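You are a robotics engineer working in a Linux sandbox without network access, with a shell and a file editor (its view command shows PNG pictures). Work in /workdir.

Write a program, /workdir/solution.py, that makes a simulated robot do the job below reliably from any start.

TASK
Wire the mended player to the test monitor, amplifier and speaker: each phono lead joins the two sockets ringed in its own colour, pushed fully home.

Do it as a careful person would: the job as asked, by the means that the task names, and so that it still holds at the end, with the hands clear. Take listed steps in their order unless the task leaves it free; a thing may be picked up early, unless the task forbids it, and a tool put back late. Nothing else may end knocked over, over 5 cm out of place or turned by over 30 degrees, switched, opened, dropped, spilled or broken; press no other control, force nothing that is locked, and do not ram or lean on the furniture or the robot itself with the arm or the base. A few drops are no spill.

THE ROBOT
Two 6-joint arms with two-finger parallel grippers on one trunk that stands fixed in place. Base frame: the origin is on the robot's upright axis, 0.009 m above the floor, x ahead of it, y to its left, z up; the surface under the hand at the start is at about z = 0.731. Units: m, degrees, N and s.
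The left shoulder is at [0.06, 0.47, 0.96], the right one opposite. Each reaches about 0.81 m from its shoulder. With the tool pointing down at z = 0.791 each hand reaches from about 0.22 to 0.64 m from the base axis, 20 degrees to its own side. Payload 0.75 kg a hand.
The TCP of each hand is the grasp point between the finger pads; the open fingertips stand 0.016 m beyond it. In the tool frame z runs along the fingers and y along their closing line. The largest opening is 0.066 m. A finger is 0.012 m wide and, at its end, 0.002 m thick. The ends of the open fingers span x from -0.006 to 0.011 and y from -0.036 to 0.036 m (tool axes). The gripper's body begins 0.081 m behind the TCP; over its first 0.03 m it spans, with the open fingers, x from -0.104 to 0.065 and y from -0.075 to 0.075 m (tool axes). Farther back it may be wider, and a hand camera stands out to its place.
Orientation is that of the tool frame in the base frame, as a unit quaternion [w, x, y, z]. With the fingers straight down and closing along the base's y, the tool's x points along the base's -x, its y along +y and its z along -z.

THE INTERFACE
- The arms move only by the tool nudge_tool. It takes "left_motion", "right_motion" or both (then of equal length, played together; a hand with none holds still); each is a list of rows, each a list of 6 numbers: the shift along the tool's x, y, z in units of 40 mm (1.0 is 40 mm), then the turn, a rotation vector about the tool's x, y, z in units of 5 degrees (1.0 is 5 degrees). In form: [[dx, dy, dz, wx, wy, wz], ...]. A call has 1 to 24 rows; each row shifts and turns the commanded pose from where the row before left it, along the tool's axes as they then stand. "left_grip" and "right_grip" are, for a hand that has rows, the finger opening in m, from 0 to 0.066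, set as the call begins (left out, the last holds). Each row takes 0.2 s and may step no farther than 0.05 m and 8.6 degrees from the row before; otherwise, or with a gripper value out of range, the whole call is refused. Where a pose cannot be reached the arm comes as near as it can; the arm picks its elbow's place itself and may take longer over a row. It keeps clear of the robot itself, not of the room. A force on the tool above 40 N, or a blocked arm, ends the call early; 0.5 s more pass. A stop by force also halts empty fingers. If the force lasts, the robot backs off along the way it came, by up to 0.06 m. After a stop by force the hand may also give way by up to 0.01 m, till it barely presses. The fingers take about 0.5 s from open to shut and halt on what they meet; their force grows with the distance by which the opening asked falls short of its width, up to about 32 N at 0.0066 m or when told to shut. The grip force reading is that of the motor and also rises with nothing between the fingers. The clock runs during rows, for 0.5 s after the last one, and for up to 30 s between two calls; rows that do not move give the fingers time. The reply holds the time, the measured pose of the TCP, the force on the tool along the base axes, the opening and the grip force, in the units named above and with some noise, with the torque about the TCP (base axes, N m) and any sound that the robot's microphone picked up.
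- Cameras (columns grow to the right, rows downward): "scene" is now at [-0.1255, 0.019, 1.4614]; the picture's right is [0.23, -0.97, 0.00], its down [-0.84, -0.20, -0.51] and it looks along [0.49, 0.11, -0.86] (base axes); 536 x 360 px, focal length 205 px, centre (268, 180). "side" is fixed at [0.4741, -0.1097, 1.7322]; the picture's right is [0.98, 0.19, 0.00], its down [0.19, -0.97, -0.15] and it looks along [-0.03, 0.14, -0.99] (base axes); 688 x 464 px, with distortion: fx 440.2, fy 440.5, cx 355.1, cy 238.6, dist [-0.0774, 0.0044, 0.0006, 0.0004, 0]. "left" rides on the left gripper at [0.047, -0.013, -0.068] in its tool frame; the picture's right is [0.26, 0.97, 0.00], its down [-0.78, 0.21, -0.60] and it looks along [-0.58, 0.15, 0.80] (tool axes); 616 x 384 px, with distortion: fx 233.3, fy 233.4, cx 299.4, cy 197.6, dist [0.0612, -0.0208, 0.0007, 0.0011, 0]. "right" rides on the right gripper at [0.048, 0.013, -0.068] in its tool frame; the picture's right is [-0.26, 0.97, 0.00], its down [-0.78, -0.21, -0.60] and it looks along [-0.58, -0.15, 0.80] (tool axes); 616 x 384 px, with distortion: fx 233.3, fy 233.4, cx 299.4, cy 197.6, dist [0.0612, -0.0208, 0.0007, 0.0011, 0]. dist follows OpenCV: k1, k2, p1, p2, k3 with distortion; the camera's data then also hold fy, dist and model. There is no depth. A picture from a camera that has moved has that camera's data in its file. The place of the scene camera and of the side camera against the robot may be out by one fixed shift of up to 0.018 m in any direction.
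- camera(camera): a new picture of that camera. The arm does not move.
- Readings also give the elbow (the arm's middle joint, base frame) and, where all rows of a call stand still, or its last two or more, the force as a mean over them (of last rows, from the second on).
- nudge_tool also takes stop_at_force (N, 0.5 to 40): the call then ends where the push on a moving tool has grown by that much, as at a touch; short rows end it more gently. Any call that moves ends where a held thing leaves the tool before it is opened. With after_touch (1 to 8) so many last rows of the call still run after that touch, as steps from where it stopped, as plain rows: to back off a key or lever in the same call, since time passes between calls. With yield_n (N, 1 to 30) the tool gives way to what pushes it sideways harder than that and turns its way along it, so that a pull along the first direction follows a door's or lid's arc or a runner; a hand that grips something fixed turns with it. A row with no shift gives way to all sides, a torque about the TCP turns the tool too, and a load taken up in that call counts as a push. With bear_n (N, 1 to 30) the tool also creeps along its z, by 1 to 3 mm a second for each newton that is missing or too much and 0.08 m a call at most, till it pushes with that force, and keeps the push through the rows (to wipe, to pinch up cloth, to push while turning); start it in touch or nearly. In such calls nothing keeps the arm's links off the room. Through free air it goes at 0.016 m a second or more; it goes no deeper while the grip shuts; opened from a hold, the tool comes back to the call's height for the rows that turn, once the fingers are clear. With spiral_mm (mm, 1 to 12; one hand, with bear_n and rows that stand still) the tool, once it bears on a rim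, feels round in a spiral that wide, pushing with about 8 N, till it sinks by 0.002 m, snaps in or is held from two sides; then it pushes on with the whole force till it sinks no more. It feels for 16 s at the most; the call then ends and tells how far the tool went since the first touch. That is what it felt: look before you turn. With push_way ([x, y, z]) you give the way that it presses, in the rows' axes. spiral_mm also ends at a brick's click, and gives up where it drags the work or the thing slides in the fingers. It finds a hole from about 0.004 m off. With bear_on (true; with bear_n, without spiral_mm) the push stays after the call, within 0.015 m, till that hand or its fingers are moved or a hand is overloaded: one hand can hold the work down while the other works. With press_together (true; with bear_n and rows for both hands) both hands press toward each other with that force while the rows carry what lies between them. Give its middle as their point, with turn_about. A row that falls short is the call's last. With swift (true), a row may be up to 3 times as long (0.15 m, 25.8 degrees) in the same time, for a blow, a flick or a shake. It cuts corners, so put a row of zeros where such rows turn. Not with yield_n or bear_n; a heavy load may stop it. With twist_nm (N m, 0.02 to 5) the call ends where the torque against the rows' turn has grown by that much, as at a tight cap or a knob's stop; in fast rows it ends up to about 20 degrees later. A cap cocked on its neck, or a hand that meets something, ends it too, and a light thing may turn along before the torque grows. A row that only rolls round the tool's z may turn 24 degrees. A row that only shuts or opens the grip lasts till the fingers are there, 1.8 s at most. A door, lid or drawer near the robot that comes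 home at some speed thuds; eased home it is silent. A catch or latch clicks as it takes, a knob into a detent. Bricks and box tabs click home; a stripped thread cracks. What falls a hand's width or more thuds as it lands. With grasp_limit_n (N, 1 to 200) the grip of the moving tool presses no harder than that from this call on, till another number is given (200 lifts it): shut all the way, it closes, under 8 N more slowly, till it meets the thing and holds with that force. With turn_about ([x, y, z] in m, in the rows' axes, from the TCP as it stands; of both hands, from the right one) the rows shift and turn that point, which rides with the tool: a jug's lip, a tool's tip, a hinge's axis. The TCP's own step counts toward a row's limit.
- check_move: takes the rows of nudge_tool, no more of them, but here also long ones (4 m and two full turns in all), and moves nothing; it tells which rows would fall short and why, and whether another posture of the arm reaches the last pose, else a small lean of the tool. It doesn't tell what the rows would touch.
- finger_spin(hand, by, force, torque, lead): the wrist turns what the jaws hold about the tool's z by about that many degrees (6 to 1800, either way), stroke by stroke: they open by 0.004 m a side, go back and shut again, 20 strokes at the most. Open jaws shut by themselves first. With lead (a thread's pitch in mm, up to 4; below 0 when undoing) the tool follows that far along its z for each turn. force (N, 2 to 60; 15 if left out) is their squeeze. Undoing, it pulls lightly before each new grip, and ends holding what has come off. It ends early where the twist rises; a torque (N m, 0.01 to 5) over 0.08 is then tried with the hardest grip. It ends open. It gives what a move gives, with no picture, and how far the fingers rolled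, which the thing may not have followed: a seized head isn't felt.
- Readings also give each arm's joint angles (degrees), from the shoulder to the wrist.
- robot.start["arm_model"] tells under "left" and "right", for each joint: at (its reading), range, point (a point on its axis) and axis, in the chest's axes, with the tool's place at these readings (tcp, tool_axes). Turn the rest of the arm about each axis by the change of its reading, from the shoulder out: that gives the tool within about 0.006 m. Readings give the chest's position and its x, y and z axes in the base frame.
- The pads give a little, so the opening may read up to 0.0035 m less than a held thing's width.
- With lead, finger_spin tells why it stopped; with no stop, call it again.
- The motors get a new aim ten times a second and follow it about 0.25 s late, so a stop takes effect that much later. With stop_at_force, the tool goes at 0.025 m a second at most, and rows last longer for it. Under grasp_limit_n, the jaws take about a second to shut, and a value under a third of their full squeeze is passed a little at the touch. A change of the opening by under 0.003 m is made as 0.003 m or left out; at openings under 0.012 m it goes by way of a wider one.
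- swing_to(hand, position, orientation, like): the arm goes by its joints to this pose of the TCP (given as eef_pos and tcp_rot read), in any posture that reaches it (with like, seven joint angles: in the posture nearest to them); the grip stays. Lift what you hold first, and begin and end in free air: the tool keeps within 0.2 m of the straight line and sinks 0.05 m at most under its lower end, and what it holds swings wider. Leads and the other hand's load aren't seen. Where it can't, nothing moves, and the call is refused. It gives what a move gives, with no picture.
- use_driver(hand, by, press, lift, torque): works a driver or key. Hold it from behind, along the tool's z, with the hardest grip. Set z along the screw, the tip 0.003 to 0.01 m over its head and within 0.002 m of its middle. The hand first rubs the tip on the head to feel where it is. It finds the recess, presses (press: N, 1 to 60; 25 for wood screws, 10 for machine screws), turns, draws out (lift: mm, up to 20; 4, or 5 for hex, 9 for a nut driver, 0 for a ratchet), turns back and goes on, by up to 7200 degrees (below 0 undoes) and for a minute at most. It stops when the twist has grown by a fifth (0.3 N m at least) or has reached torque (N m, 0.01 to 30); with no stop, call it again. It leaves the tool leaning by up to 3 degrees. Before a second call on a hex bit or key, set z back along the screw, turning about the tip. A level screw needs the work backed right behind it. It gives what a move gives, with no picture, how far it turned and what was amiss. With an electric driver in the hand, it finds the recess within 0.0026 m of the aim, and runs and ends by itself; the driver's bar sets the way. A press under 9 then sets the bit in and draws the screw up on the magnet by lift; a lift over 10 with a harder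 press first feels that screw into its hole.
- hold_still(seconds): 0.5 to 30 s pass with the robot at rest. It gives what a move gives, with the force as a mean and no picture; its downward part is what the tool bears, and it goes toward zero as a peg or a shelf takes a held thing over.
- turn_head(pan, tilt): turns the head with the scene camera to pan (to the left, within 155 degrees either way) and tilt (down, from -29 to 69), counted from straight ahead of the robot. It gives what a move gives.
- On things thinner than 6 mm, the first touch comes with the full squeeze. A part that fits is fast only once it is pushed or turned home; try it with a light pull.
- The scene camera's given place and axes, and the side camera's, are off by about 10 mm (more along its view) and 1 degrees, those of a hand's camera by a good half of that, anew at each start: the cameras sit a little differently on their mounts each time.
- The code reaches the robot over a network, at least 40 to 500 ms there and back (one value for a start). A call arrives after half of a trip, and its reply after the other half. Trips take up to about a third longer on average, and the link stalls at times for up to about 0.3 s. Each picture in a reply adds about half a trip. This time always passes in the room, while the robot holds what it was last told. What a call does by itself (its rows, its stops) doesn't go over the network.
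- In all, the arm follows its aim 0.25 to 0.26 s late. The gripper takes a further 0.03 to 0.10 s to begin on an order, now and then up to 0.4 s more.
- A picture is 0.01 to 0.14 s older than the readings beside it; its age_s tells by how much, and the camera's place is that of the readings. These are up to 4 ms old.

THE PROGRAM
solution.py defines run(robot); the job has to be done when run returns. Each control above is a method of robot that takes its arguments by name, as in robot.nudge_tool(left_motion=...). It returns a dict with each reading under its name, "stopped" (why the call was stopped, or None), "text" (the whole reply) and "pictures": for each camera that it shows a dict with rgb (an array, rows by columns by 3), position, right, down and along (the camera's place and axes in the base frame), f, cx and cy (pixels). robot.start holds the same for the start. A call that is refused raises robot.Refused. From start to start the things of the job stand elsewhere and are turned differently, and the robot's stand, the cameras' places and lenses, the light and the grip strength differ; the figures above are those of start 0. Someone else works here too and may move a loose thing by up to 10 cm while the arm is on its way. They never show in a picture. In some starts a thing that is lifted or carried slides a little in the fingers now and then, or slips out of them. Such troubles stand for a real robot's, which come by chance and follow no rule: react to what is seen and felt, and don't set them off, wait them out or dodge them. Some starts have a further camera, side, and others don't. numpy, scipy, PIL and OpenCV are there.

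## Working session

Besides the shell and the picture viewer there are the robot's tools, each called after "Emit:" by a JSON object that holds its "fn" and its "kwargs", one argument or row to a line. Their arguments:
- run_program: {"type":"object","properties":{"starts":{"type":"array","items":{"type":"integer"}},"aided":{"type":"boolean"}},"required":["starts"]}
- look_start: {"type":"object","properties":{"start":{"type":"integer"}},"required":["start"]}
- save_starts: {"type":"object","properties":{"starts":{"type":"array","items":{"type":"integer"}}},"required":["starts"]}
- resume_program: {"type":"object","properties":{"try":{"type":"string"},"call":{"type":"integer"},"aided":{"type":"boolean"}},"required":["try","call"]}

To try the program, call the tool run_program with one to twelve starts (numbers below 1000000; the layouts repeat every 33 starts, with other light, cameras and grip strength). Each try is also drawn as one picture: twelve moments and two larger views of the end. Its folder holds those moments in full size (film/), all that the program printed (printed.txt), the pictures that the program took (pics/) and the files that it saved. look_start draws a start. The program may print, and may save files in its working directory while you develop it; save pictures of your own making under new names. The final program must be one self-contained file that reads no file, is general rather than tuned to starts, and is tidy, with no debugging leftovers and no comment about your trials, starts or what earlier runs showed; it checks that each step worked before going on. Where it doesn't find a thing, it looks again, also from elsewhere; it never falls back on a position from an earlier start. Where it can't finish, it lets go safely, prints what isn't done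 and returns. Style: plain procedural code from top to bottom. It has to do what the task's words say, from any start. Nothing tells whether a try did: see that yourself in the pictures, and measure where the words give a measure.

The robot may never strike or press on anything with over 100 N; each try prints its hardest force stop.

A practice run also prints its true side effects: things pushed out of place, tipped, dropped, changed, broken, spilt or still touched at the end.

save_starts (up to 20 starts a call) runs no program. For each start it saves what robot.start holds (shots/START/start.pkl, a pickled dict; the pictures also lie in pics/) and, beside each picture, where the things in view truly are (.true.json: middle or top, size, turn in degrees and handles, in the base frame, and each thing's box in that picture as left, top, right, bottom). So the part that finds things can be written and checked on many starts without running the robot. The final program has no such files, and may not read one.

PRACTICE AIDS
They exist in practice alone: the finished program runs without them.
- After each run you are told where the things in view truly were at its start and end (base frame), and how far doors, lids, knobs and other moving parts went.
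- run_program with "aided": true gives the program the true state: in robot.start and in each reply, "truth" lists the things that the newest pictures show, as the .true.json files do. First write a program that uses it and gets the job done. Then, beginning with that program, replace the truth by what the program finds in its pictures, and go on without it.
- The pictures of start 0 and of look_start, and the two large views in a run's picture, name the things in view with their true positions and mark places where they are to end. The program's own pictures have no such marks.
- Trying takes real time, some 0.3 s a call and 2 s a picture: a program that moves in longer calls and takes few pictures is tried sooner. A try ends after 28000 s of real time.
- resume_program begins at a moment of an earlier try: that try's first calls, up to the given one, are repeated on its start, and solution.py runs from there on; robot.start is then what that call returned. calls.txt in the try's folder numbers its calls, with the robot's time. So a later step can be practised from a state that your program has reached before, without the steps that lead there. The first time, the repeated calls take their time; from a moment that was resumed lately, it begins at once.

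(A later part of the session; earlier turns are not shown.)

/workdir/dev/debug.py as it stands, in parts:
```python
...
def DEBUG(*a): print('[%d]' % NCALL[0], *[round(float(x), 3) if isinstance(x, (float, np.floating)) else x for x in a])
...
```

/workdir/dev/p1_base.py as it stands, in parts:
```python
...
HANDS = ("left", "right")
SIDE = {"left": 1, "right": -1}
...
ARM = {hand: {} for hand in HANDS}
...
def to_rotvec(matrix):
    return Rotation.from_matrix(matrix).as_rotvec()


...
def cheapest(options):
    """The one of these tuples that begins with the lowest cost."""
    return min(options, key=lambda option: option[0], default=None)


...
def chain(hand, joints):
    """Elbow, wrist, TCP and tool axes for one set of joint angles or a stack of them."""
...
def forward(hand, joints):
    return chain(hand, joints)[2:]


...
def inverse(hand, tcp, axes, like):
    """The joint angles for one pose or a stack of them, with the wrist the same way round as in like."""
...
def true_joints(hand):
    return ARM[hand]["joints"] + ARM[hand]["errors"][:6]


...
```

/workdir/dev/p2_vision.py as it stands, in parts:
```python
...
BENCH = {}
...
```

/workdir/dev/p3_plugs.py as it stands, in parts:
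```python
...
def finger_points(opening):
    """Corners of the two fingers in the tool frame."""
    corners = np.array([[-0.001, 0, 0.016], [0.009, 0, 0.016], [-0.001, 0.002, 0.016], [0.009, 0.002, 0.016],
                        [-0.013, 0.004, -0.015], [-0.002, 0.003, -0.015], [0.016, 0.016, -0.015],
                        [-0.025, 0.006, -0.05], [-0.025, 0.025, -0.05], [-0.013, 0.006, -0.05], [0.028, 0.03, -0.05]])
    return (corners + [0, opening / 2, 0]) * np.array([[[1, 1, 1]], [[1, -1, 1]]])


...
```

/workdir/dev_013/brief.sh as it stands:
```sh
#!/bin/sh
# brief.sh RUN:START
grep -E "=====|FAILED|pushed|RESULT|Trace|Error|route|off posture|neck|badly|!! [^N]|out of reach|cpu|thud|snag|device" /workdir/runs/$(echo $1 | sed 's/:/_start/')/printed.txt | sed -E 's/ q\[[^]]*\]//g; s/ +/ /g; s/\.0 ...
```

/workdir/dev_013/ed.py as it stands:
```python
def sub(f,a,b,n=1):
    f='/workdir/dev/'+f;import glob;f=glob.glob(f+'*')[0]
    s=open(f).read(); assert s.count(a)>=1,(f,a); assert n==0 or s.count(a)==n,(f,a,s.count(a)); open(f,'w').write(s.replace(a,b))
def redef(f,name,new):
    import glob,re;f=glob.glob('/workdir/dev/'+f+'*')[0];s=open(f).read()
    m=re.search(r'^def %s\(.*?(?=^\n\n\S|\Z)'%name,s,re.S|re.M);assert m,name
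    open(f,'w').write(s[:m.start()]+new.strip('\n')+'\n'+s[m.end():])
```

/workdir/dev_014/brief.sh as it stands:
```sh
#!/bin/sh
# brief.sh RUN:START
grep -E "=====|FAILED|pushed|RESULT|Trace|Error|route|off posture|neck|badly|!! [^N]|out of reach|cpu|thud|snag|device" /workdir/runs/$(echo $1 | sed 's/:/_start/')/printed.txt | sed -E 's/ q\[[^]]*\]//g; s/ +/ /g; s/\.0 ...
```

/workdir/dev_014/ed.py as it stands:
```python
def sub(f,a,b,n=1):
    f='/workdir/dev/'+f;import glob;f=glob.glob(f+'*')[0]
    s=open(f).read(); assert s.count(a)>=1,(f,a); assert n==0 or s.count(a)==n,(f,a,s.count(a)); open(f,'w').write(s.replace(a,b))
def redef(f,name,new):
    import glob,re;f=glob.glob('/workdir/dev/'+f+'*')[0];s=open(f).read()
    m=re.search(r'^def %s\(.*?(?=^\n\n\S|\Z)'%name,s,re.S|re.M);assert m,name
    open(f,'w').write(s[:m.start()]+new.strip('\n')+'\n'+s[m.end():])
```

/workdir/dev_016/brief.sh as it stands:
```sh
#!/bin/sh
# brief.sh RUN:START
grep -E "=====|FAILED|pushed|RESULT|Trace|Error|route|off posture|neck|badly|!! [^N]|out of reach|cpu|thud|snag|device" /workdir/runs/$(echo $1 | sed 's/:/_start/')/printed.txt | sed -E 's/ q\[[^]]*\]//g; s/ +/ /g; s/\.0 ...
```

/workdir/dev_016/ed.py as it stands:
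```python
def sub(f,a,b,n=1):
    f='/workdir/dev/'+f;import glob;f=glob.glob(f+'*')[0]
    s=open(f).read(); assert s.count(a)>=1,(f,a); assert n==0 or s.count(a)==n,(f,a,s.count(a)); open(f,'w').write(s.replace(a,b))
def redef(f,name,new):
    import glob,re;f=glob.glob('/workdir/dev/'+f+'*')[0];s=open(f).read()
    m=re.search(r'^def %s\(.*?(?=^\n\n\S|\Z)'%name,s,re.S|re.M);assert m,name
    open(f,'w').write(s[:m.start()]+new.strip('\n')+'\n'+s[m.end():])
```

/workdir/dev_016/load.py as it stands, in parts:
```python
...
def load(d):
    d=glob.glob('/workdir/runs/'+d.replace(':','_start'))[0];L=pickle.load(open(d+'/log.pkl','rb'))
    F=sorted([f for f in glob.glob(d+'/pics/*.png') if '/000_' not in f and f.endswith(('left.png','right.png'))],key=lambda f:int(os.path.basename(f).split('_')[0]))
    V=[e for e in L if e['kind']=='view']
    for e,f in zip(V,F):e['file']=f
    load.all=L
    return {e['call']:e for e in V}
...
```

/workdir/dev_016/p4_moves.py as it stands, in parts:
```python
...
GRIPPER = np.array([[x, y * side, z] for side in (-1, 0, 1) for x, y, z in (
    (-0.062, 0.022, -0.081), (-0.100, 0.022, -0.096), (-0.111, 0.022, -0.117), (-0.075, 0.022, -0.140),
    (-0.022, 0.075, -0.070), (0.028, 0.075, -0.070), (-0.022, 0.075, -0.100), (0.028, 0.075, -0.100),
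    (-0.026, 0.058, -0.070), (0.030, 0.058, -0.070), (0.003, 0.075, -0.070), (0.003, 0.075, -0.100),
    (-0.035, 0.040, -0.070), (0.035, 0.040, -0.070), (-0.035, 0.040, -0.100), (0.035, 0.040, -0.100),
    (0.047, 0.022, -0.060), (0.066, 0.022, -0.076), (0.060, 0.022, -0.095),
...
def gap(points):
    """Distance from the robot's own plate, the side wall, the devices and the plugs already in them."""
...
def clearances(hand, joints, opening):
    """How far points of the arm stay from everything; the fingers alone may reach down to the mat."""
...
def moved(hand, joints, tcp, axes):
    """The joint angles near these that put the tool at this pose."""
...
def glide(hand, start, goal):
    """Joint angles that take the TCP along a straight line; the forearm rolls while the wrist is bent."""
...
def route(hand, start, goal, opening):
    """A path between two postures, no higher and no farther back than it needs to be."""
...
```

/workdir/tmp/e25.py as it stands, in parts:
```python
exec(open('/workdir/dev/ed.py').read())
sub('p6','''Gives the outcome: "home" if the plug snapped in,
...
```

```bash
cd /workdir && for d in runs/016_start* runs/017_start*; do echo -n "$(basename $d):$(grep -c 'out of reach' $d/printed.txt) "; done; echo; cat dev/p1_base.py dev/p4_moves.py
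```

```text
016_start13:0 016_start17:0 016_start18:0 016_start20:0 016_start25:0 016_start26:2 016_start27:0 016_start28:0 016_start29:3 016_start30:2 016_start32:1 016_start7:1 017_start13:65 017_start17:15 017_start26:0 017_start29:2 017_start35:1 017_start37:12 017_start39:15 017_start41:34 017_start44:18 017_start54:23 017_start64:0 017_start7:2 
"""Plug four phono leads into the sockets ringed in their own colours."""
import collections
import itertools

import cv2
import numpy as np
from scipy.optimize import least_squares
from scipy.spatial.transform import Rotation

HANDS = ("left", "right")
SIDE = {"left": 1, "right": -1}
UP = np.array([0.0, 0.0, 1.0])

# The arms. Joint angles are in radians and counted the same way on both sides.
SHOULDER = {hand: np.array([0.06, 0.47 * SIDE[hand], 0.96]) for hand in HANDS}
UPPER_ARM, FOREARM, WRIST_TO_TCP = 0.30585, 0.300, 0.19974
CRANK = np.arctan2(0.05955, 0.300)
JOINT_MIN = np.radians([-170, -35, 22, -168, -100, -168])
JOINT_MAX = np.radians([170, 67, 160, 168, 120, 168])
STICTION = np.radians([0.30, 0.68, 0.50, 0.10, 0.12, 0.10])
STIFFNESS = np.array([70, 265, 260, 60, 130, 10])

# What is known about each arm: command, last reading and calibration.
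ARM = {hand: {} for hand in HANDS}


# ---------------------------------------------------------------- geometry

def about(axis, angle):
    """Rotation matrix (or a stack of them) about the x, y or z axis."""
    i, j = {"x": (1, 2), "y": (2, 0), "z": (0, 1)}[axis]
    matrix = np.zeros(np.shape(angle) + (3, 3)) + np.eye(3)
    matrix[..., i, i] = matrix[..., j, j] = np.cos(angle)
    matrix[..., j, i] = np.sin(angle)
    matrix[..., i, j] = -np.sin(angle)
    return matrix


def from_rotvec(vector):
    return Rotation.from_rotvec(vector).as_matrix()


def to_rotvec(matrix):
    return Rotation.from_matrix(matrix).as_rotvec()


def length(vector):
    return np.linalg.norm(vector, axis=-1)


def unit(vector):
    return vector / length(vector)[..., None]


def wrap(angle):
    return (angle + np.pi) % (2 * np.pi) - np.pi


def cheapest(options):
    """The one of these tuples that begins with the lowest cost."""
    return min(options, key=lambda option: option[0], default=None)


def direction(heading, rise=0.0):
    return np.array([np.cos(heading) * np.cos(rise), np.sin(heading) * np.cos(rise), np.sin(rise)])


def tool_axes(heading, lean, roll=0.0):
    """Fingers pointing down, leaned toward the heading and rolled about it (both in degrees)."""
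    return about("z", heading) @ about("x", np.radians(roll)) @ about("y", np.pi - np.radians(lean))


# -------------------------------------------------------------- kinematics

def chain(hand, joints):
    """Elbow, wrist, TCP and tool axes for one set of joint angles or a stack of them."""
    q = np.moveaxis(joints, -1, 0)
    waist = about("z", q[0])
    forearm = waist @ about("y", q[1] + q[2])
    axes = forearm @ about("z", q[3]) @ about("y", q[4]) @ about("z", q[5])
    elbow = SHOULDER[hand] + UPPER_ARM * (waist @ about("y", q[1] + CRANK))[..., 2]
    wrist = elbow + FOREARM * forearm[..., 2]
    return elbow, wrist, wrist + WRIST_TO_TCP * axes[..., 2], axes


def forward(hand, joints):
    return chain(hand, joints)[2:]


def jacobian(hand, joints):
    tcp, axes = forward(hand, joints + 1e-5 * np.eye(7, 6))
    return np.c_[tcp[:6] - tcp[6], to_rotvec(axes[:6] @ axes[6].T)].T / 1e-5


def joint_step(hand, joints, shift, turn):
    """The small joint motion for this shift of the TCP; the turn gives way at a straight wrist."""
    weights = np.array([1, 1, 1, 0.05, 0.05, 0.05])
    weighted = jacobian(hand, joints) * weights[:, None]
    damping = np.diag([1e-6, 1e-6, 1e-6, 4e-5, 1e-6, 1e-6])
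    return np.linalg.solve(weighted.T @ weighted + damping, weighted.T @ (np.r_[shift, turn] * weights))


def inverse(hand, tcp, axes, like):
    """The joint angles for one pose or a stack of them, with the wrist the same way round as in like."""
    wrist = tcp - WRIST_TO_TCP * axes[..., 2] - SHOULDER[hand]
    span = length(wrist).clip(0.1, UPPER_ARM + FOREARM - 1e-6)
    at_shoulder = np.arccos((UPPER_ARM ** 2 + span ** 2 - FOREARM ** 2) / (2 * UPPER_ARM * span))
    at_elbow = np.arccos((UPPER_ARM ** 2 + FOREARM ** 2 - span ** 2) / (2 * UPPER_ARM * FOREARM))
    waist = np.arctan2(wrist[..., 1], wrist[..., 0])
    shoulder = np.arccos(unit(wrist)[..., 2]) - at_shoulder - CRANK
    elbow = np.pi - at_elbow + CRANK
    rest = np.moveaxis(about("y", -shoulder - elbow) @ about("z", -waist) @ axes, (-2, -1), (0, 1))
    sign = np.copysign(1, rest[0, 2] * np.cos(like[..., 3]) + rest[1, 2] * np.sin(like[..., 3]))
    roll, twist = np.arctan2(sign * rest[1, 2], sign * rest[0, 2]), np.arctan2(sign * rest[2, 1], -sign * rest[2, 0])
    bend = sign * np.arccos(rest[2, 2].clip(-1, 1))
    return like + wrap(np.stack([waist, shoulder, elbow, roll, bend, twist], -1) - like)


def postures(hand, tcp, axes):
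    """The sets of joint angles within the limits that reach this pose."""
    joints = inverse(hand, tcp, axes, np.zeros(6))
    flipped = wrap(joints * [1, 1, 1, 1, -1, 1] + [0, 0, 0, np.pi, 0, np.pi])
    return [q for q in (joints, flipped) if np.all((q > JOINT_MIN) & (q < JOINT_MAX))]


def corrected(hand, errors, joints, tcp, axes):
    """The true pose behind a reading, given six joint offsets, the reading's shift and the gripper's turn."""
    tcp, axes = forward(hand, inverse(hand, tcp + errors[6:9], axes, joints) + errors[:6])
    return tcp, axes @ from_rotvec(errors[9:12])


def tool_pose(hand):
    arm = ARM[hand]
    return corrected(hand, arm["errors"], arm["joints"], arm["tcp"], arm["axes"])


def true_joints(hand):
    return ARM[hand]["joints"] + ARM[hand]["errors"][:6]


# ------------------------------------------------------------------ motion

def take_reading(hand, reply):
    arm, tcp = ARM[hand], np.array(reply[hand + "_eef_pos"])
    axes = Rotation.from_quat(np.roll(reply[hand + "_tcp_rot"], -1)).as_matrix()
    angles = np.radians(np.delete(reply[hand + "_joint angles"], 2)) * np.where([1, 0, 0, 1, 0, 1], -SIDE[hand], 1)
    arm.update(tcp=tcp, axes=axes, joints=inverse(hand, tcp + arm["errors"][6:9], axes, angles),
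               force=np.array(reply[hand + "_force"]), opening=reply[hand + "_gripper_width"],
               snaps=arm["snaps"] + ("snap" in reply["text"]))


def restart_command(hand, reply):
    """Take the command to be where the arm has come to rest, as at the start and after a call cut short."""
    take_reading(hand, reply)
    arm = ARM[hand]
    arm.update(command=(arm["tcp"], arm["axes"]), aim=arm["joints"], preload=np.zeros(6))


def lag(hand):
    """How far the TCP trails its aim; the soft arm shows any pull on it this way."""
    return forward(hand, ARM[hand]["aim"])[0] - forward(hand, ARM[hand]["joints"])[0]


def drive(robot, hand, aims, grip=None, pause=0, lead=8):
    """Run the motors through these angles, leading each joint by its stiction. False if cut short."""
    arm = ARM[hand]
    rows = []
    for aim in aims:
        arm["preload"] = np.clip(arm["preload"] + lead * (aim - arm["aim"]), -STICTION, STICTION)
        (old_tcp, old_axes), (tcp, axes) = arm["command"], forward(hand, aim + arm["preload"])
        tcp -= arm["errors"][6:9]
        turn = to_rotvec(old_axes.T @ axes)
        parts = 1 + int(max(length(tcp - old_tcp) / 0.045, length(turn) / 0.145))
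        for part in range(parts):
            shift = (tcp - old_tcp) @ old_axes @ from_rotvec(turn * part / parts)
            rows.append((np.r_[shift / 0.04, np.degrees(turn) / 5] / parts).tolist())
        arm.update(command=(tcp, axes), aim=aim)
    rows += [[0.0] * 6] * pause
    fingers = {} if grip is None else {hand + "_grip": grip}
    for first in range(0, len(rows), 24):
        reply = robot.nudge_tool(**{hand + "_motion": rows[first:first + 24]}, **fingers)
        take_reading(hand, reply)
        arm["blocked"] = any(word in str(reply["stopped"]) for word in ("blocked", "force"))
        if reply["stopped"] or "out of reach" in reply["text"]:
            restart_command(hand, robot.hold_still(seconds=1.5))
            return False
    return True


def ease_off(robot, hand):
    """Let the aim come back to where the arm stands, so that it no longer pushes or pulls."""
    arm = ARM[hand]
    arm["preload"] = np.zeros(6)
    drive(robot, hand, np.linspace(arm["aim"], arm["joints"], 4), pause=2, lead=0)


# ------------------------------------------------------- moving among things

# Corners of the gripper's body in the tool frame: bracket, finger rail, camera and motor.
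GRIPPER = np.array([[x, y * side, z] for side in (-1, 0, 1) for x, y, z in (
    (-0.062, 0.022, -0.081), (-0.100, 0.022, -0.096), (-0.111, 0.022, -0.117), (-0.075, 0.022, -0.140),
    (-0.022, 0.075, -0.070), (0.028, 0.075, -0.070), (-0.022, 0.075, -0.100), (0.028, 0.075, -0.100),
    (-0.026, 0.058, -0.070), (0.030, 0.058, -0.070), (0.003, 0.075, -0.070), (0.003, 0.075, -0.100),
    (-0.035, 0.040, -0.070), (0.035, 0.040, -0.070), (-0.035, 0.040, -0.100), (0.035, 0.040, -0.100),
    (0.047, 0.022, -0.060), (0.066, 0.022, -0.076), (0.060, 0.022, -0.095),
    (-0.030, 0.030, -0.140), (0.030, 0.030, -0.140), (-0.035, 0.035, -0.180), (0.035, 0.035, -0.180))])
PLATE = (np.array([-0.1, 0, 0.803]), 0.0, np.array([0.29, 0.8, 0.031]))
# The side wall's place along the row of devices.
WALL_PLACE = -0.7


def on_bench(out, along):
    """The point of the mat this far out from the row of devices and this far along it."""
    x, y, yaw = BENCH["row"]
    return [x, y, BENCH["table"]] + about("z", yaw) @ [-out, along, 0]


def gap(points):
    """Distance from the robot's own plate, the side wall, the devices and the plugs already in them."""
    boxes = [PLATE, (on_bench(0, WALL_PLACE - 1), BENCH["row"][2], np.ones(3))]
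    for (x, y, yaw), width, height in zip(BENCH["devices"], DEVICE_WIDTH, DEVICE_HEIGHT):
        boxes.append(([x, y, BENCH["table"]] + 0.1 * direction(yaw), yaw, [0.1, width / 2, height]))
    for socket in BENCH["filled"]:
        place, yaw = socket_pose(socket)
        boxes.append((place - 0.025 * direction(yaw), yaw, [0.025, 0.006, 0.006]))
    beyond = np.array([abs((points - middle) @ about("z", yaw)) - half for middle, yaw, half in boxes])
    return np.min(length(np.maximum(beyond, 0)) + np.minimum(beyond.max(-1), 0), 0)


def clearances(hand, joints, opening):
    """How far points of the arm stay from everything; the fingers alone may reach down to the mat."""
    elbow, wrist, tcp, axes = chain(hand, joints)
    in_tool = np.vstack([GRIPPER, *finger_points(opening), ARM[hand]["pin"]])
    points = tcp[..., None, :] + in_tool @ np.swapaxes(axes, -1, -2)
    above = points[..., 2] - BENCH["table"] + 0.02 * (np.arange(len(in_tool)) >= len(GRIPPER))
    forearm = gap(np.linspace(wrist, elbow, 8, axis=-2)) - 0.04
    return np.concatenate([np.minimum(gap(points), above), forearm], -1)


def moved(hand, joints, tcp, axes):
    """The joint angles near these that put the tool at this pose."""
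    for _ in range(8):
        now_tcp, now_axes = forward(hand, joints)
        step = joint_step(hand, joints, tcp - now_tcp, to_rotvec(axes @ now_axes.T))
        joints = np.clip(joints + step / max(1, 4 * abs(step).max()), JOINT_MIN, JOINT_MAX)
    return joints


def glide(hand, start, goal):
    """Joint angles that take the TCP along a straight line; the forearm rolls while the wrist is bent."""
    ends = forward(hand, np.array([start, goal]))[0]
    count = 2 + int(max(length(ends[1] - ends[0]) / 0.025, abs(goal - start).max() / 0.1))
    path, line = np.linspace(start, goal, count), np.linspace(*ends, count)
    progress = np.cumsum(np.r_[0, np.clip(abs(path[1:, 4] + path[:-1, 4]), 0.1, 0.6) ** 2])
    path += np.outer((progress / progress[-1] - np.linspace(0, 1, count)) * (goal - start)[3], [0, 0, 0, 1, 0, -1])
    for _ in range(5):
        tcp = forward(hand, path[:, None] + 1e-5 * np.eye(4, 6) * [1, 1, 1, 0, 0, 0])[0]
        slopes = (tcp[:, :3] - tcp[:, 3:]) / 1e-5
        path[:, :3] += np.linalg.solve(slopes @ np.swapaxes(slopes, 1, 2) + 0.002 * np.eye(3),
                                       slopes @ (line - tcp[:, 3])[..., None])[..., 0]
        path = np.clip(path, np.minimum(JOINT_MIN, start), np.maximum(JOINT_MAX, start))
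    return path


def route(hand, start, goal, opening):
    """A path between two postures, no higher and no farther back than it needs to be."""
    wanted = clearances(hand, np.array([start, goal]), opening).min(0).clip(max=0.035)
    tried = []
    for rise, back in ((0, 0), (0.04, 0), (0.04, 0.04), (0.08, 0), (0.08, 0.07), (0.14, 0), (0.14, 0.1), (0.22, 0.06)):
        stops = [start, goal]
        if rise:
            for joints in (start, goal):
                tcp, axes = forward(hand, joints)
                via = [max(tcp[0] - back, min(tcp[0], 0.28)), tcp[1], max(tcp[2], BENCH["table"] + 0.05 + rise)]
                stops.insert(-1, moved(hand, joints, np.array(via), axes))
        path = np.vstack([glide(hand, a, b)[1:] for a, b in zip(stops, stops[1:])])
        tried.append((np.max((wanted - clearances(hand, path, opening)) / wanted.clip(0.005)), path))
        if tried[-1][0] < 0.3:
            break
    if min(t[0] for t in tried) > 0.3: DEBUG("route", hand, [round(t[0], 2) for t in tried], np.degrees(goal).round())
    return cheapest(tried)[1]


def tugged(hand):
    """Whether something holds the hand back. The soft first joint shows even a pull too weak to drag a device."""
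    arm = ARM[hand]
    return (abs(arm["aim"] - arm["joints"])[0] > 0.04 or length(lag(hand) * [1, 1, 2]) > 0.045
            or length(arm["force"]) > 25)


def carry(robot, hand, aims):
    """Take a held plug through these angles in short legs, giving up if its cord holds it back."""
    arm = ARM[hand]
    for first in range(0, len(aims), 2):
        done = drive(robot, hand, aims[first:first + 2], pause=7 * (first + 2 >= len(aims)))
        KEEP('leg', hand=hand)
        if done and tugged(hand):
            drive(robot, hand, [], pause=6)
            KEEP('leg2', hand=hand)
        if arm["blocked"] or tugged(hand):
            DEBUG(" snag", np.degrees(arm["aim"] - arm["joints"])[:3], arm["force"]); take_picture(robot, hand)
            arm["snagged"] = True
            ease_off(robot, hand)
        if arm["snagged"] or not done:
            return False
    return True


def travel(robot, hand, goal, grip=None, wary=True):
    """Go to this posture and come to rest there, starting afresh if a move is cut short."""
    arm = ARM[hand]
    holding, arm["snagged"] = wary and grip is None and SHUT < arm["opening"] < OVERFULL, False
    for _ in range(3):
        aims = route(hand, true_joints(hand), goal, max(arm["opening"], grip or 0)) - arm["errors"][:6]
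        if carry(robot, hand, aims) if holding else drive(robot, hand, aims, grip, pause=7):
            if abs(true_joints(hand) - goal).max() > 0.1: DEBUG("off posture", np.degrees(true_joints(hand)), np.degrees(goal))
            return True
        if arm["snagged"] or holding and arm["opening"] < SHUT:
            break
    return False


def reaches(hand, tcp, axes, opening):
    """The free postures for this pose, each with a cost for being cramped, near a limit or straight-wristed."""
    found = []
    for joints in postures(hand, tcp, axes):
        room = clearances(hand, joints, opening).min()
        margin = np.minimum(joints - JOINT_MIN, JOINT_MAX - joints).min()
        if room > 0.004:
            found.append((np.maximum(1 - np.array([room / 0.015, margin / 0.3, abs(joints[4]) / 0.35]), 0) @ [3, 1.5, 2],
                          joints))
    return found


def swing(start, goal):
    """A cost for the way between two postures, higher if it passes through a straight wrist."""
    change = goal - start
    return 0.1 * (length(change) + abs(change[3] + change[5])) + 0.5 * (start[4] * goal[4] < 0)


def go_to(robot, hand, poses):
    """Travel to the easiest of these poses, favouring the first, and open wide there. False if none can be reached."""
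    options = [(cost + swing(true_joints(hand), joints) + 0.2 * rank, joints)
               for rank, (tcp, axes) in enumerate(poses) for cost, joints in reaches(hand, np.array(tcp), axes, WIDE)]
    if not options or not travel(robot, hand, cheapest(options)[1]):
        return False
    return ARM[hand]["opening"] > WIDE - 0.003 or drive(robot, hand, [], WIDE, pause=2)


def park(robot, hand):
    go_to(robot, hand, [([x, 0.4 * SIDE[hand], z], tool_axes(0, 15)) for x, z in ((0.3, 1.0), (0.3, 1.03), (0.33, 1.07))])


def take_turn(robot, hand):
    """Only one arm works over the bench at a time."""
    if BENCH["at work"] not in (hand, None):
        park(robot, BENCH["at work"])
    BENCH["at work"] = hand


def step_to(robot, hand, tcp, axes, gain=1.0, stride=0.006):
    """A short straight move by what the tool is still off this pose."""
    joints = true_joints(hand)
    (now_tcp, now_axes), (model_tcp, model_axes) = tool_pose(hand), forward(hand, joints)
    change = moved(hand, joints, model_tcp + tcp - now_tcp, axes @ now_axes.T @ model_axes) - joints
    count = 1 + int(length(tcp - now_tcp) / stride)
    return drive(robot, hand, ARM[hand]["aim"] + gain * np.outer(np.arange(1, count + 1) / count, change), pause=2)


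def settle(robot, hand, tcp, axes, tolerance, rounds=6):
    """Creep up to a pose till the TCP is within the tolerance or something is in the way."""
    for _ in range(rounds):
        off = length(tcp - tool_pose(hand)[0])
        if off < tolerance:
            break
        if not step_to(robot, hand, tcp, axes, max(0.5, 1 - 0.001 / off)) and ARM[hand]["blocked"]:
            break
```

```bash
cd /workdir && grep -E "^\[(344|345|346|347|349|351)\]" runs/017_start41/printed.txt | cut -c1-700; sed -n 343,350p runs/017_start41/calls.txt | cut -c1-300; grep -E "^\[[0-9]+\] (left|right) [0-9]" runs/017_start*/printed.txt | cut -c6-170
```

```text
[344] scan 5 of 5 b(339,-145,100 c1.0) r(470,-38,62) r(431,-18,62) w(472,53,-53 c1.0 u0.23) w(352,126,-30 c1.0)
[344] ===== right 43/0/0 c0.0 q[  31   36  118 -100  -40   39] ('blue', [339.0, -145.0], 100) -> right 43/None/0 c0.9 q[ 20  31 116  65 -18 -45] 7
[345]   !! None ["right hand out of reach, approached as far as the arm can: row 12 (row 12: the arm can't take that pose from this posture; short by 0.007 m and 4.0 degrees)"]
[347]   !! None ["right hand out of reach, approached as far as the arm can: row 1 (row 1: the arm can't take that pose from this posture; short by 0.01 m and 1.0 degrees)"]
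[349]   !! None ["right hand out of reach, approached as far as the arm can: row 1 (row 1: the arm can't take that pose from this posture; short by 0.01 m and 2.0 degrees)"]
[351]   !! None ["right hand out of reach, approached as far as the arm can: row 1 (row 1: the arm can't take that pose from this posture; short by 0.008 m and 3.0 degrees)"]
343 578.0 s nudge_tool
344 578.1 s camera
345 585.4 s nudge_tool
346 587.5 s hold_still
347 588.3 s nudge_tool
348 590.4 s hold_still
349 591.2 s nudge_tool
350 593.3 s hold_still
017_start13/printed.txt:[40] left 8 [-2.8  0.1  0.3  3.9  0.9 -0.7  3.6 -3.2  4.6  0.5  0.  -0. ] [ 1.  -5.6 -9. ]
017_start13/printed.txt:[40] right 8 [ -0.6   1.1   0.   -2.8  -5.    1.7 -38.5   1.1   9.9  -0.4   0.1   0. ] [-6.8 -1.4  8.6]
017_start17/printed.txt:[36] left 8 [  0.5  -0.2  -0.   -4.2  -4.5  -3.2 -12.3   0.4  -0.7   0.1  -0.3  -0. ] [-0.4  0.1 -0.3]
017_start17/printed.txt:[36] right 8 [-0.2  0.5 -0.3 -1.9  0.5  3.1 -7.  -0.8  0.9  0.1 -0.2  0. ] [ 7.7  2.8 -3.7]
017_start26/printed.txt:[36] left 8 [-1.4  0.2 -0.3  3.5  0.  -0.4  1.3 -0.1 -0.1  0.4 -0.1 -0. ] [-0.9  1.4  5.1]
017_start26/printed.txt:[36] right 8 [-0.1 -0.1  0.1  0.4 -0.7 -1.4 -1.7  0.5  0.6 -0.1 -0.  -0. ] [-2.4  0.8  0.9]
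017_start29/printed.txt:[37] left 8 [ 0.7 -0.1  0.5 -0.9  0.5  0.3  1.  -5.   0.3  0.3  0.   0. ] [-1.4 -2.9  7.2]
017_start29/printed.txt:[37] right 8 [-0.9  0.   0.3  4.3  2.2 -3.1 11.1 -8.4  0.2 -0.3 -0.3 -0. ] [-1.7  3.9 -2.7]
017_start35/printed.txt:[37] left 8 [ 0.1 -0.2  0.3 -0.5 -0.2  1.  -0.3 -0.2 -0.   0.3 -0.1  0. ] [-2.3  1.6 -0.5]
017_start35/printed.txt:[37] right 8 [ 0.2  0.1 -0.1 -0.3  0.9 -0.5  2.1  0.5 -0.4 -0.2  0.1 -0. ] [-3.3 -1.9  5.7]
017_start37/printed.txt:[37] left 8 [-1.3  0.4  0.2  5.2  3.4 -5.3  9.4 -1.8 -0.8  0.2  0.  -0. ] [ 4.  -0.5 -6. ]
017_start37/printed.txt:[37] right 8 [ 0.1  0.2 -0.3  0.9 -0.4 -0.4 -0.3 -0.1 -1.7 -0.2 -0.1 -0. ] [-0.4  1.7  1.6]
017_start39/printed.txt:[39] left 8 [ 0.5 -0.1 -0.1 -2.4  0.3  2.5  1.3  1.5 -0.8  0.3  0.   0. ] [-6.9  3.6  0.6]
017_start39/printed.txt:[39] right 8 [ -0.1  -0.1   0.1  -0.5  -2.4  -0.2 -10.7   0.2  -0.1   0.1  -0.2  -0. ] [ 4.2  6.7 -6.2]
017_start41/printed.txt:[37] left 8 [ -0.1   0.4  -0.2   0.9  -3.   -2.7 -11.6   0.7   2.4   0.2  -0.2  -0. ] [0.3 3.  2.9]
017_start41/printed.txt:[37] right 8 [-0.3 -0.3  0.1  2.   1.4 -1.1  8.3 -0.8 -0.1 -0.2 -0.4 -0. ] [ 2.2 -0.1 -7.1]
017_start44/printed.txt:[39] left 8 [-0.8  0.3 -0.   1.2  0.5 -2.4  2.5 -3.5  1.4  0.2  0.1 -0. ] [-3.  -1.2  4.6]
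017_start44/printed.txt:[39] right 8 [  0.4  -0.   -0.   -2.2  -1.9   1.1 -12.8  -2.1  -0.3  -0.1  -0.    0. ] [-0.6  6.5 -7.8]
017_start54/printed.txt:[36] left 8 [ 0.7  0.1  0.1 -2.2  0.2  2.5  1.1  1.4  4.7  0.3  0.1  0. ] [-2.7  3.7 -0.7]
017_start54/printed.txt:[36] right 8 [ 0.4 -0.1 -0.  -0.9  2.2  2.5  8.8 -1.1  0.8 -0.2 -0.2  0. ] [ 5.8  0.6 -2.1]
017_start64/printed.txt:[37] left 8 [ 0.1 -0.5 -0.4 -2.1 -1.6  0.7 -1.3  0.9 -1.4  0.4 -0.   0. ] [ 0.1 -0.4 -4.2]
017_start64/printed.txt:[37] right 8 [-1.1 -0.4  0.4  2.   1.4 -1.5  5.  -1.3  1.  -0.2 -0.4 -0. ] [-13.2   0.1   3.4]
017_start7/printed.txt:[37] left 8 [ 0.2  0.1 -0.2 -0.1  2.   2.2  3.9 -0.4  0.   0.2  0.1  0. ] [4.4 1.1 0.4]
017_start7/printed.txt:[37] right 8 [-0.8 -0.  -0.2  3.3  1.2  1.   4.6 -2.5  0.6 -0.1 -0.1  0. ] [  7.2   5.2 -11.4]
```

```bash
cd /workdir && grep -n -A14 "def take_reading" dev_016/p1_base.py; grep -n -A8 "def corrected" dev_016/p1_base.py; ls shots | tr '\n' ' '; ls tmp/t7*.py tmp/t8*.py 2>/dev/null; cat dev/load.py; cat > tmp/t90.py <<'E'
import pickle,sys,numpy as np,glob
exec(open('/workdir/dev/p1_base.py').read())
np.set_printoptions(precision=1,suppress=True)
for s in (13,17,7,26,29):
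    try: st=pickle.load(open(f'/workdir/shots/{s}/start.pkl','rb'))
    except Exception as e: print(s,e); continue
    for hand in HANDS:
        a=np.radians(np.delete(st[hand+"_joint angles"],2))*np.where([1,0,0,1,0,1],-SIDE[hand],1)
        tcp,axes=forward(hand,a)
        R=Rotation.from_quat(np.roll(st[hand+"_tcp_rot"],-1)).as_matrix()
        print(s,hand,(tcp-st[hand+'_eef_pos'])*1000,np.degrees(to_rotvec(axes@R.T)))
E
python3 tmp/t90.py
```

```text
141:def take_reading(hand, reply):
142-    ARM[hand].update(
143-        tcp=np.array(reply[hand + "_eef_pos"]),
144-        axes=Rotation.from_quat(np.roll(reply[hand + "_tcp_rot"], -1)).as_matrix(),
145-        joints=np.radians(np.delete(reply[hand + "_joint angles"], 2)) * np.where([1, 0, 0, 1, 0, 1], -SIDE[hand], 1),
146-        force=np.array(reply[hand + "_force"]),
147-        opening=reply[hand + "_gripper_width"])
148-
149-
150-def restart_command(hand, reply):
151-    """Take the command to be where the arm has come to rest, as at the start and after a call cut short."""
152-    take_reading(hand, reply)
153-    arm = ARM[hand]
154-    arm.update(command=(arm["tcp"], arm["axes"]), aim=arm["joints"], preload=np.zeros(6))
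155-
122:def corrected(hand, errors, joints, tcp, axes):
123-    """The true pose behind a reading, given six joint offsets, the base's shift and the gripper's turn."""
124-    read_tcp, read_axes = forward(hand, joints)
125-    true_tcp, true_axes = forward(hand, joints + errors[:6])
126-    axes = true_axes @ np.swapaxes(read_axes, -1, -2) @ axes @ from_rotvec(errors[9:12])
127-    return tcp + true_tcp - read_tcp + errors[6:9], axes
128-
129-
130-def tool_pose(hand):
0 1 10 11 12 13 14 15 16 17 18 19 2 20 21 22 23 24 25 26 27 28 29 3 30 31 32 4 5 6 7 8 9 tmp/t7.py
tmp/t70.py
tmp/t71.py
tmp/t72.py
tmp/t73.py
tmp/t74.py
tmp/t75.py
tmp/t76.py
tmp/t77.py
tmp/t78.py
tmp/t79.py
tmp/t8.py
tmp/t80.py
tmp/t81.py
tmp/t82.py
tmp/t83.py
tmp/t84.py
tmp/t85.py
tmp/t86.py
tmp/t87.py
# exec(open('dev/load.py').read()); E=load('007_start0') -> {call id: entry}; v=use(E[id]) restores ARM/BENCH and gives the view
import pickle,glob,os,sys,time
for _f in sorted(glob.glob('/workdir/dev/p[0-9]*.py')):exec(open(_f).read())
exec(open('/workdir/tmp/plot.py').read())
np.set_printoptions(precision=2,suppress=True,linewidth=200)
DEBUG=KEEP=lambda *a,**k:0
def load(d):
    d=glob.glob('/workdir/runs/'+d.replace(':','_start'))[0];L=pickle.load(open(d+'/log.pkl','rb'))
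    F=sorted([f for f in glob.glob(d+'/pics/*.png') if '/000_' not in f and f.endswith(('left.png','right.png'))],key=lambda f:int(os.path.basename(f).split('_')[0]))
    V=[e for e in L if e['kind']=='view']
    for e,f in zip(V,F):e['file']=f
    load.all=L
    return {e['call']:e for e in V}
def use(e,state=None):
    st=state or e
    for h in HANDS:ARM[h].clear();ARM[h].update(st['arm'][h])
    BENCH.clear();BENCH.update(st['bench']);BENCH['devices']=BENCH['devices'].copy();BENCH.setdefault('row',BENCH['devices'][1].copy())
    raw=cv2.imread(e['file']);return dict(e['view'],rgb=np.float32(raw[:,:,::-1]*e['scale']),raw=raw)
def crop(v,c=None,size=160,zoom=2,marks=(),text=''):
    c=np.round(pixels(v,ARM[v['hand']]['mount'],np.array([0.004,0,0.0135])) if c is None else c)
    im=cv2.resize(cv2.getRectSubPix(v['raw'],(size+1,size+1),tuple(map(float,c))),None,fx=zoom,fy=zoom,interpolation=cv2.INTER_CUBIC)
    for k,m in enumerate(marks):
        for q in np.reshape(m,(-1,2)):cv2.circle(im,tuple(np.round(((q-c+size/2+.5)*zoom-.5)*16).astype(int)),16,[(255,0,255),(255,255,0),(0,255,0)][k%3],-1,16,4)
    im=np.ascontiguousarray(im[::-1,::-1]);cv2.putText(im,f"{v.get('id','')} {text}",(3,12),0,0.42,(255,255,0),1);return im
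13 left [-0.6  0.1 -0. ] [-0.1  0.1 -0.1]
13 right [-0.1  0.3  0.2] [0.  0.  0.1]
17 left [-0.1 -0.1  0.2] [-0.  0.  0.]
17 right [-0.2 -0.   0. ] [-0.   0.1  0. ]
7 left [-0.2  0.4  0.1] [0.  0.1 0. ]
7 right [-0.1  0.1  0. ] [-0.   0.   0.1]
26 left [-0.4 -0.2  0.3] [-0.1  0.1 -0.1]
26 right [-0.3 -0.   0.1] [-0.  -0.   0.2]
29 left [0.2 0.1 0.2] [-0.1 -0.   0. ]
29 right [-0.1 -0.3  0.1] [ 0.1  0.  -0. ]
```

```bash
cd /workdir && rm -rf dev_017 && mkdir dev_017 && cp dev/*.py dev/*.sh dev_017/
python3 - <<'E'
exec(open('/workdir/dev/ed.py').read())
sub('p1','''def postures(hand, tcp, axes):''','''def shifted(hand, joints, shift):
    """The joint angles that put the tool this much farther on."""
    tcp, axes = forward(hand, joints)
    return inverse(hand, tcp + shift, axes, joints)


def postures(hand, tcp, axes):''')
sub('p1','''    arm.update(tcp=tcp, axes=axes, joints=inverse''','''    arm.update(tcp=tcp, axes=axes, angles=angles, joints=inverse''')
sub('p4','''def clearances(hand, joints, opening):
    """How far points of the arm stay from everything; the fingers alone may reach down to the mat."""
    elbow, wrist, tcp, axes = chain(hand, joints)
    in_tool = np.vstack([GRIPPER, *finger_points(opening), ARM[hand]["pin"]])
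    points = tcp[..., None, :] + in_tool @ np.swapaxes(axes, -1, -2)''','''def clearances(hand, joints, opening, shift=0):
    """How far points of the arm stay from everything; the fingers alone may reach down to the mat."""
    elbow, wrist, tcp, axes = chain(hand, joints)
    in_tool = np.vstack([GRIPPER, *finger_points(opening), ARM[hand]["pin"]])
    points = tcp[..., None, :] + in_tool @ np.swapaxes(axes, -1, -2) + shift''')
sub('p4','gap(np.linspace(wrist, elbow, 8, axis=-2)) - 0.04','gap(np.linspace(wrist, elbow, 8, axis=-2) + shift) - 0.04')
redef('p4','route','''def route(hand, goal, opening):
    """Aims for the motors that lead to a posture, no higher and no farther back than need be.

    The path is laid out in the angles as they read, since by those the robot finds its way through a straight wrist."""
    offsets, shift = ARM[hand]["errors"][:6], ARM[hand]["errors"][6:9]
    start, goal = ARM[hand]["angles"] + offsets, shifted(hand, goal - offsets, -shift) + offsets
    wanted = clearances(hand, np.array([start, goal]), opening, shift).min(0).clip(max=0.035)
    tried = []
    for rise, back in ((0, 0), (0.04, 0), (0.04, 0.04), (0.08, 0), (0.08, 0.07), (0.14, 0), (0.14, 0.1), (0.22, 0.06)):
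        stops = [start, goal]
        if rise:
            for joints in (start, goal):
                tcp, axes = forward(hand, joints)
                via = [max(tcp[0] - back, min(tcp[0], 0.28)), tcp[1], max(tcp[2], BENCH["table"] + 0.05 + rise)]
                stops.insert(-1, moved(hand, joints, np.array(via), axes))
        path = np.vstack([glide(hand, a, b)[1:] for a, b in zip(stops, stops[1:])])
        tried.append((np.max((wanted - clearances(hand, path, opening, shift)) / wanted.clip(0.005)), path))
        if tried[-1][0] < 0.3:
            break
    if min(t[0] for t in tried) > 0.3: DEBUG("route", hand, [round(t[0], 2) for t in tried], np.degrees(goal).round())
    return shifted(hand, cheapest(tried)[1] - offsets, shift)
''')
sub('p4','''aims = route(hand, true_joints(hand), goal, max(arm["opening"], grip or 0)) - arm["errors"][:6]''','''aims = route(hand, goal, max(arm["opening"], grip or 0))''')
E
grep -n "route(" dev/p*.py; grep -E "^\[[0-9]+\] (left|right) [0-9]" runs/016_start13/printed.txt | cut -c1-170; for s in 13 17; do echo "=== $s"; sh dev/brief.sh 017:$s 110 | awk '/out of reach/{n++; next} {if(n) print "   oor x" n; n=0; print}'; done
```

```text
dev/p4_moves.py:71:def route(hand, goal, opening):
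dev/p4_moves.py:124:        aims = route(hand, goal, max(arm["opening"], grip or 0))
[39] left 8 [-0.3  0.2  0.3  3.9  0.8 -0.7  0.3 -1.8  0.5  0.5 -0.1 -0. ] [ 0.8 -5.7 -9.1]
[39] right 8 [ 1.9  0.6  0.  -2.5 -4.9  1.3 -0.3  1.8 -0.5 -0.4  0.   0.1] [-6.8 -1.4  8.6]
=== 13
   oor x1
[49] ===== right 0/0/-10 c1.1 (red, [455, -160], 111) -> DRAW
   oor x3
[117] device 3 [-11.7 -31.9 11.3] 1
   oor x1
[147] ===== right 43/0/0 c0.0 (blue, [308, -207], 128) -> DRAW
[199] ===== right 35/0/0 c0.0 (red, [408, -46], 2) -> right 35/None/0 c0.7 3
[261] pushed 35 4.88 16.458 [-23.1 -10.3 -3.7] home
[276] ===== right 43/15/0 c0.3 (red, [366, -348], -116) -> right 43/None/0 c0.7 5
   oor x2
[336] pushed 22 2.911 16.257 [-15.9 -0.6 -0.5] home
   oor x3
[354] ===== right 27/-15/0 c0.3 (blue, [359, -207], -176) -> right 27/None/0 c1.0 6
[417] pushed 18 2.027 13.627 [-13. -1.4 -4.2] home
[431] ===== right 43/0/0 c0.0 (blue, [359, -170], 94) -> right 43/None/0 c0.7 7
[488] pushed 19 3.263 17.997 [-16.9 -4. 4.3] home
   oor x9
[514] ===== left 43/15/0 c0.2 (white, [428, 93], -82) -> left 43/None/0 c0.9 2
   oor x3
[520] FAILED pick
   oor x10
[563] ===== left 15/20/10 c2.0 (white, [472, 100], -82) -> left 15/0/0 c0.0 (white, [391, 58], -30)
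[616] ===== left 15/0/0 c0.0 (white, [395, 55], -68) -> left 15/0/0 c0.5 (white, [317, -66], -30)
[670] ===== left 43/0/0 c0.0 (yellow, [352, 13], -86) -> left 43/None/0 c0.7 0
   oor x3
[676] FAILED pick
[705] ===== left 15/0/0 c0.0 (white, [423, 84], -30) -> left 15/0/0 c0.0 (white, [391, 58], -30)
[755] ===== left 43/0/0 c0.0 (white, [393, 58], -30) -> left 43/None/0 c1.3 2
   oor x3
[761] FAILED pick
   oor x6
[797] ===== left 43/0/0 c0.3 (yellow, [320, 13], -76) -> left 43/None/0 c0.7 0
   oor x1
[877] pushed 31 5.899 27.135 [-23.1 -6.3 0.2] home
   oor x3
[888] off posture [ -51.5 5.6 124.6 -144.6 -37.2 176.6] [-38.3 10.6 110.4 0. 59.1 51.7]
   oor x13
[932] ===== right -20/0/0 c0.0 (yellow, [353, 15], -86) -> right -20/0/0 c0.0 (yellow, [396, -42], -60)
[988] ===== left 27/0/0 c0.0 (yellow, [396, -42], -62) -> left 27/None/0 c0.9 1
[1058] pushed 32 3.399 17.822 [-18.1 -1.7 -4.6] home
[1068] ===== left 15/0/0 c0.0 (white, [413, 50], -48) -> left 15/0/0 c0.0 (white, [352, 36], 0)
[1100] ===== left 35/0/0 c0.0 (white, [355, 25], -12) -> left 35/None/-12 c2.2 2
[1164] pushed 34 3.058 14.282 [-13.6 -5.6 -7.6] home
[1174] ===== right 30/180/0 c0.0 (white, [305, -10], -93) -> right 30/180/0 c0.0 (white, [337, -65], -30)
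   oor x4
[1222] ===== right 27/15/0 c0.9 (white, [337, -64], -85) -> right 27/None/0 c0.9 4
[1276] pushed 23 2.629 13.21 [-21.2 -6.6 1.6] home
[1301] RESULT {3: home, 5: home, 6: home, 7: home, 0: home, 1: home, 2: home, 4: home}
[1301] cpu 203.846
=== 17
[45] ===== left 43/0/0 c0.0 (yellow, [407, 165], -66) -> left 43/None/0 c0.7 1
   oor x3
[51] FAILED pick
   oor x3
[84] ===== left 43/0/0 c0.0 (yellow, [367, 146], -65) -> left 43/None/0 c0.8 0
   oor x3
[90] FAILED pick
[119] ===== left 30/0/0 c0.0 (white, [472, 17], -62) -> left 30/0/0 c0.0 (white, [364, 1], 0)
[176] ===== left 35/-15/0 c0.2 (white, [432, -3], -61) -> left 35/None/-12 c1.1 2
[255] pushed 38 5.873 15.747 [-22.8 3. 0.5] home
[288] ===== right 43/180/0 c0.0 (white, [368, -27], -84) -> right 43/180/0 c0.0 (white, [437, -255], -90)
[345] ===== right 35/0/0 c0.0 (white, [437, -242], -60) -> right 35/None/0 c0.6 4
[403] pushed 25 1.67 15.959 [-21. -5. 3.] home
[436] ===== left 27/0/0 c0.0 (yellow, [382, -21], -66) -> left 27/None/0 c0.9 1
[498] pushed 27 0.167 15.038 [-9.3 -8.6 -3.1] home
[531] ===== left -20/180/0 c0.0 (yellow, [415, 161], -77) -> left -20/180/0 c0.0 (yellow, [454, 186], -60)
[563] ===== left 43/0/0 c0.0 (yellow, [453, 185], -57) -> left 43/None/0 c0.7 0
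   oor x3
[570] FAILED pick
   oor x2
[603] ===== left -20/180/0 c0.0 (yellow, [453, 185], -57) -> left -20/180/0 c0.2 (yellow, [394, 183], -60)
[637] ===== left 43/0/0 c0.0 (yellow, [396, 184], -63) -> left 43/None/0 c0.7 0
[698] pushed 18 -0.099 13.428 [-9.9 -4.5 -2.3] home
[713] ===== right 43/0/0 c0.1 (blue, [365, -88], 63) -> right 43/None/-12 c1.0 7
[771] pushed 18 2.558 18.732 [-17. 1.7 -1.7] home
[780] ===== right 27/0/0 c0.0 (blue, [322, -68], 91) -> right 27/None/0 c0.9 6
[834] pushed 17 0.272 13.134 [-20.2 -3.9 0.6] home
[843] ===== right 30/200/10 c1.3 (red, [531, -214], 113) -> right 30/180/0 c0.0 (red, [436, -235], 90)
[873] ===== right 30/200/0 c0.3 (red, [491, -231], 113) -> right 30/180/0 c0.0 (red, [443, -355], 90)
[922] ===== right 35/-15/0 c0.2 (red, [433, -224], 136) -> right 35/None/12 c1.2 3
[989] pushed 24 -0.761 10.189 [-15.5 -5.1 0.3] home
[1022] ===== right 27/-30/0 c0.7 (red, [433, -326], 175) -> right 27/None/0 c0.9 5
[1057] device 2 [ 0.1 0.3 -4.3] 1
[1088] pushed 24 2.669 16.725 [-19.2 -2.9 -0.6] home
   oor x1
[1123] RESULT {2: home, 4: home, 1: home, 0: home, 7: home, 6: home, 3: home, 5: home}
[1123] cpu 201.909
```

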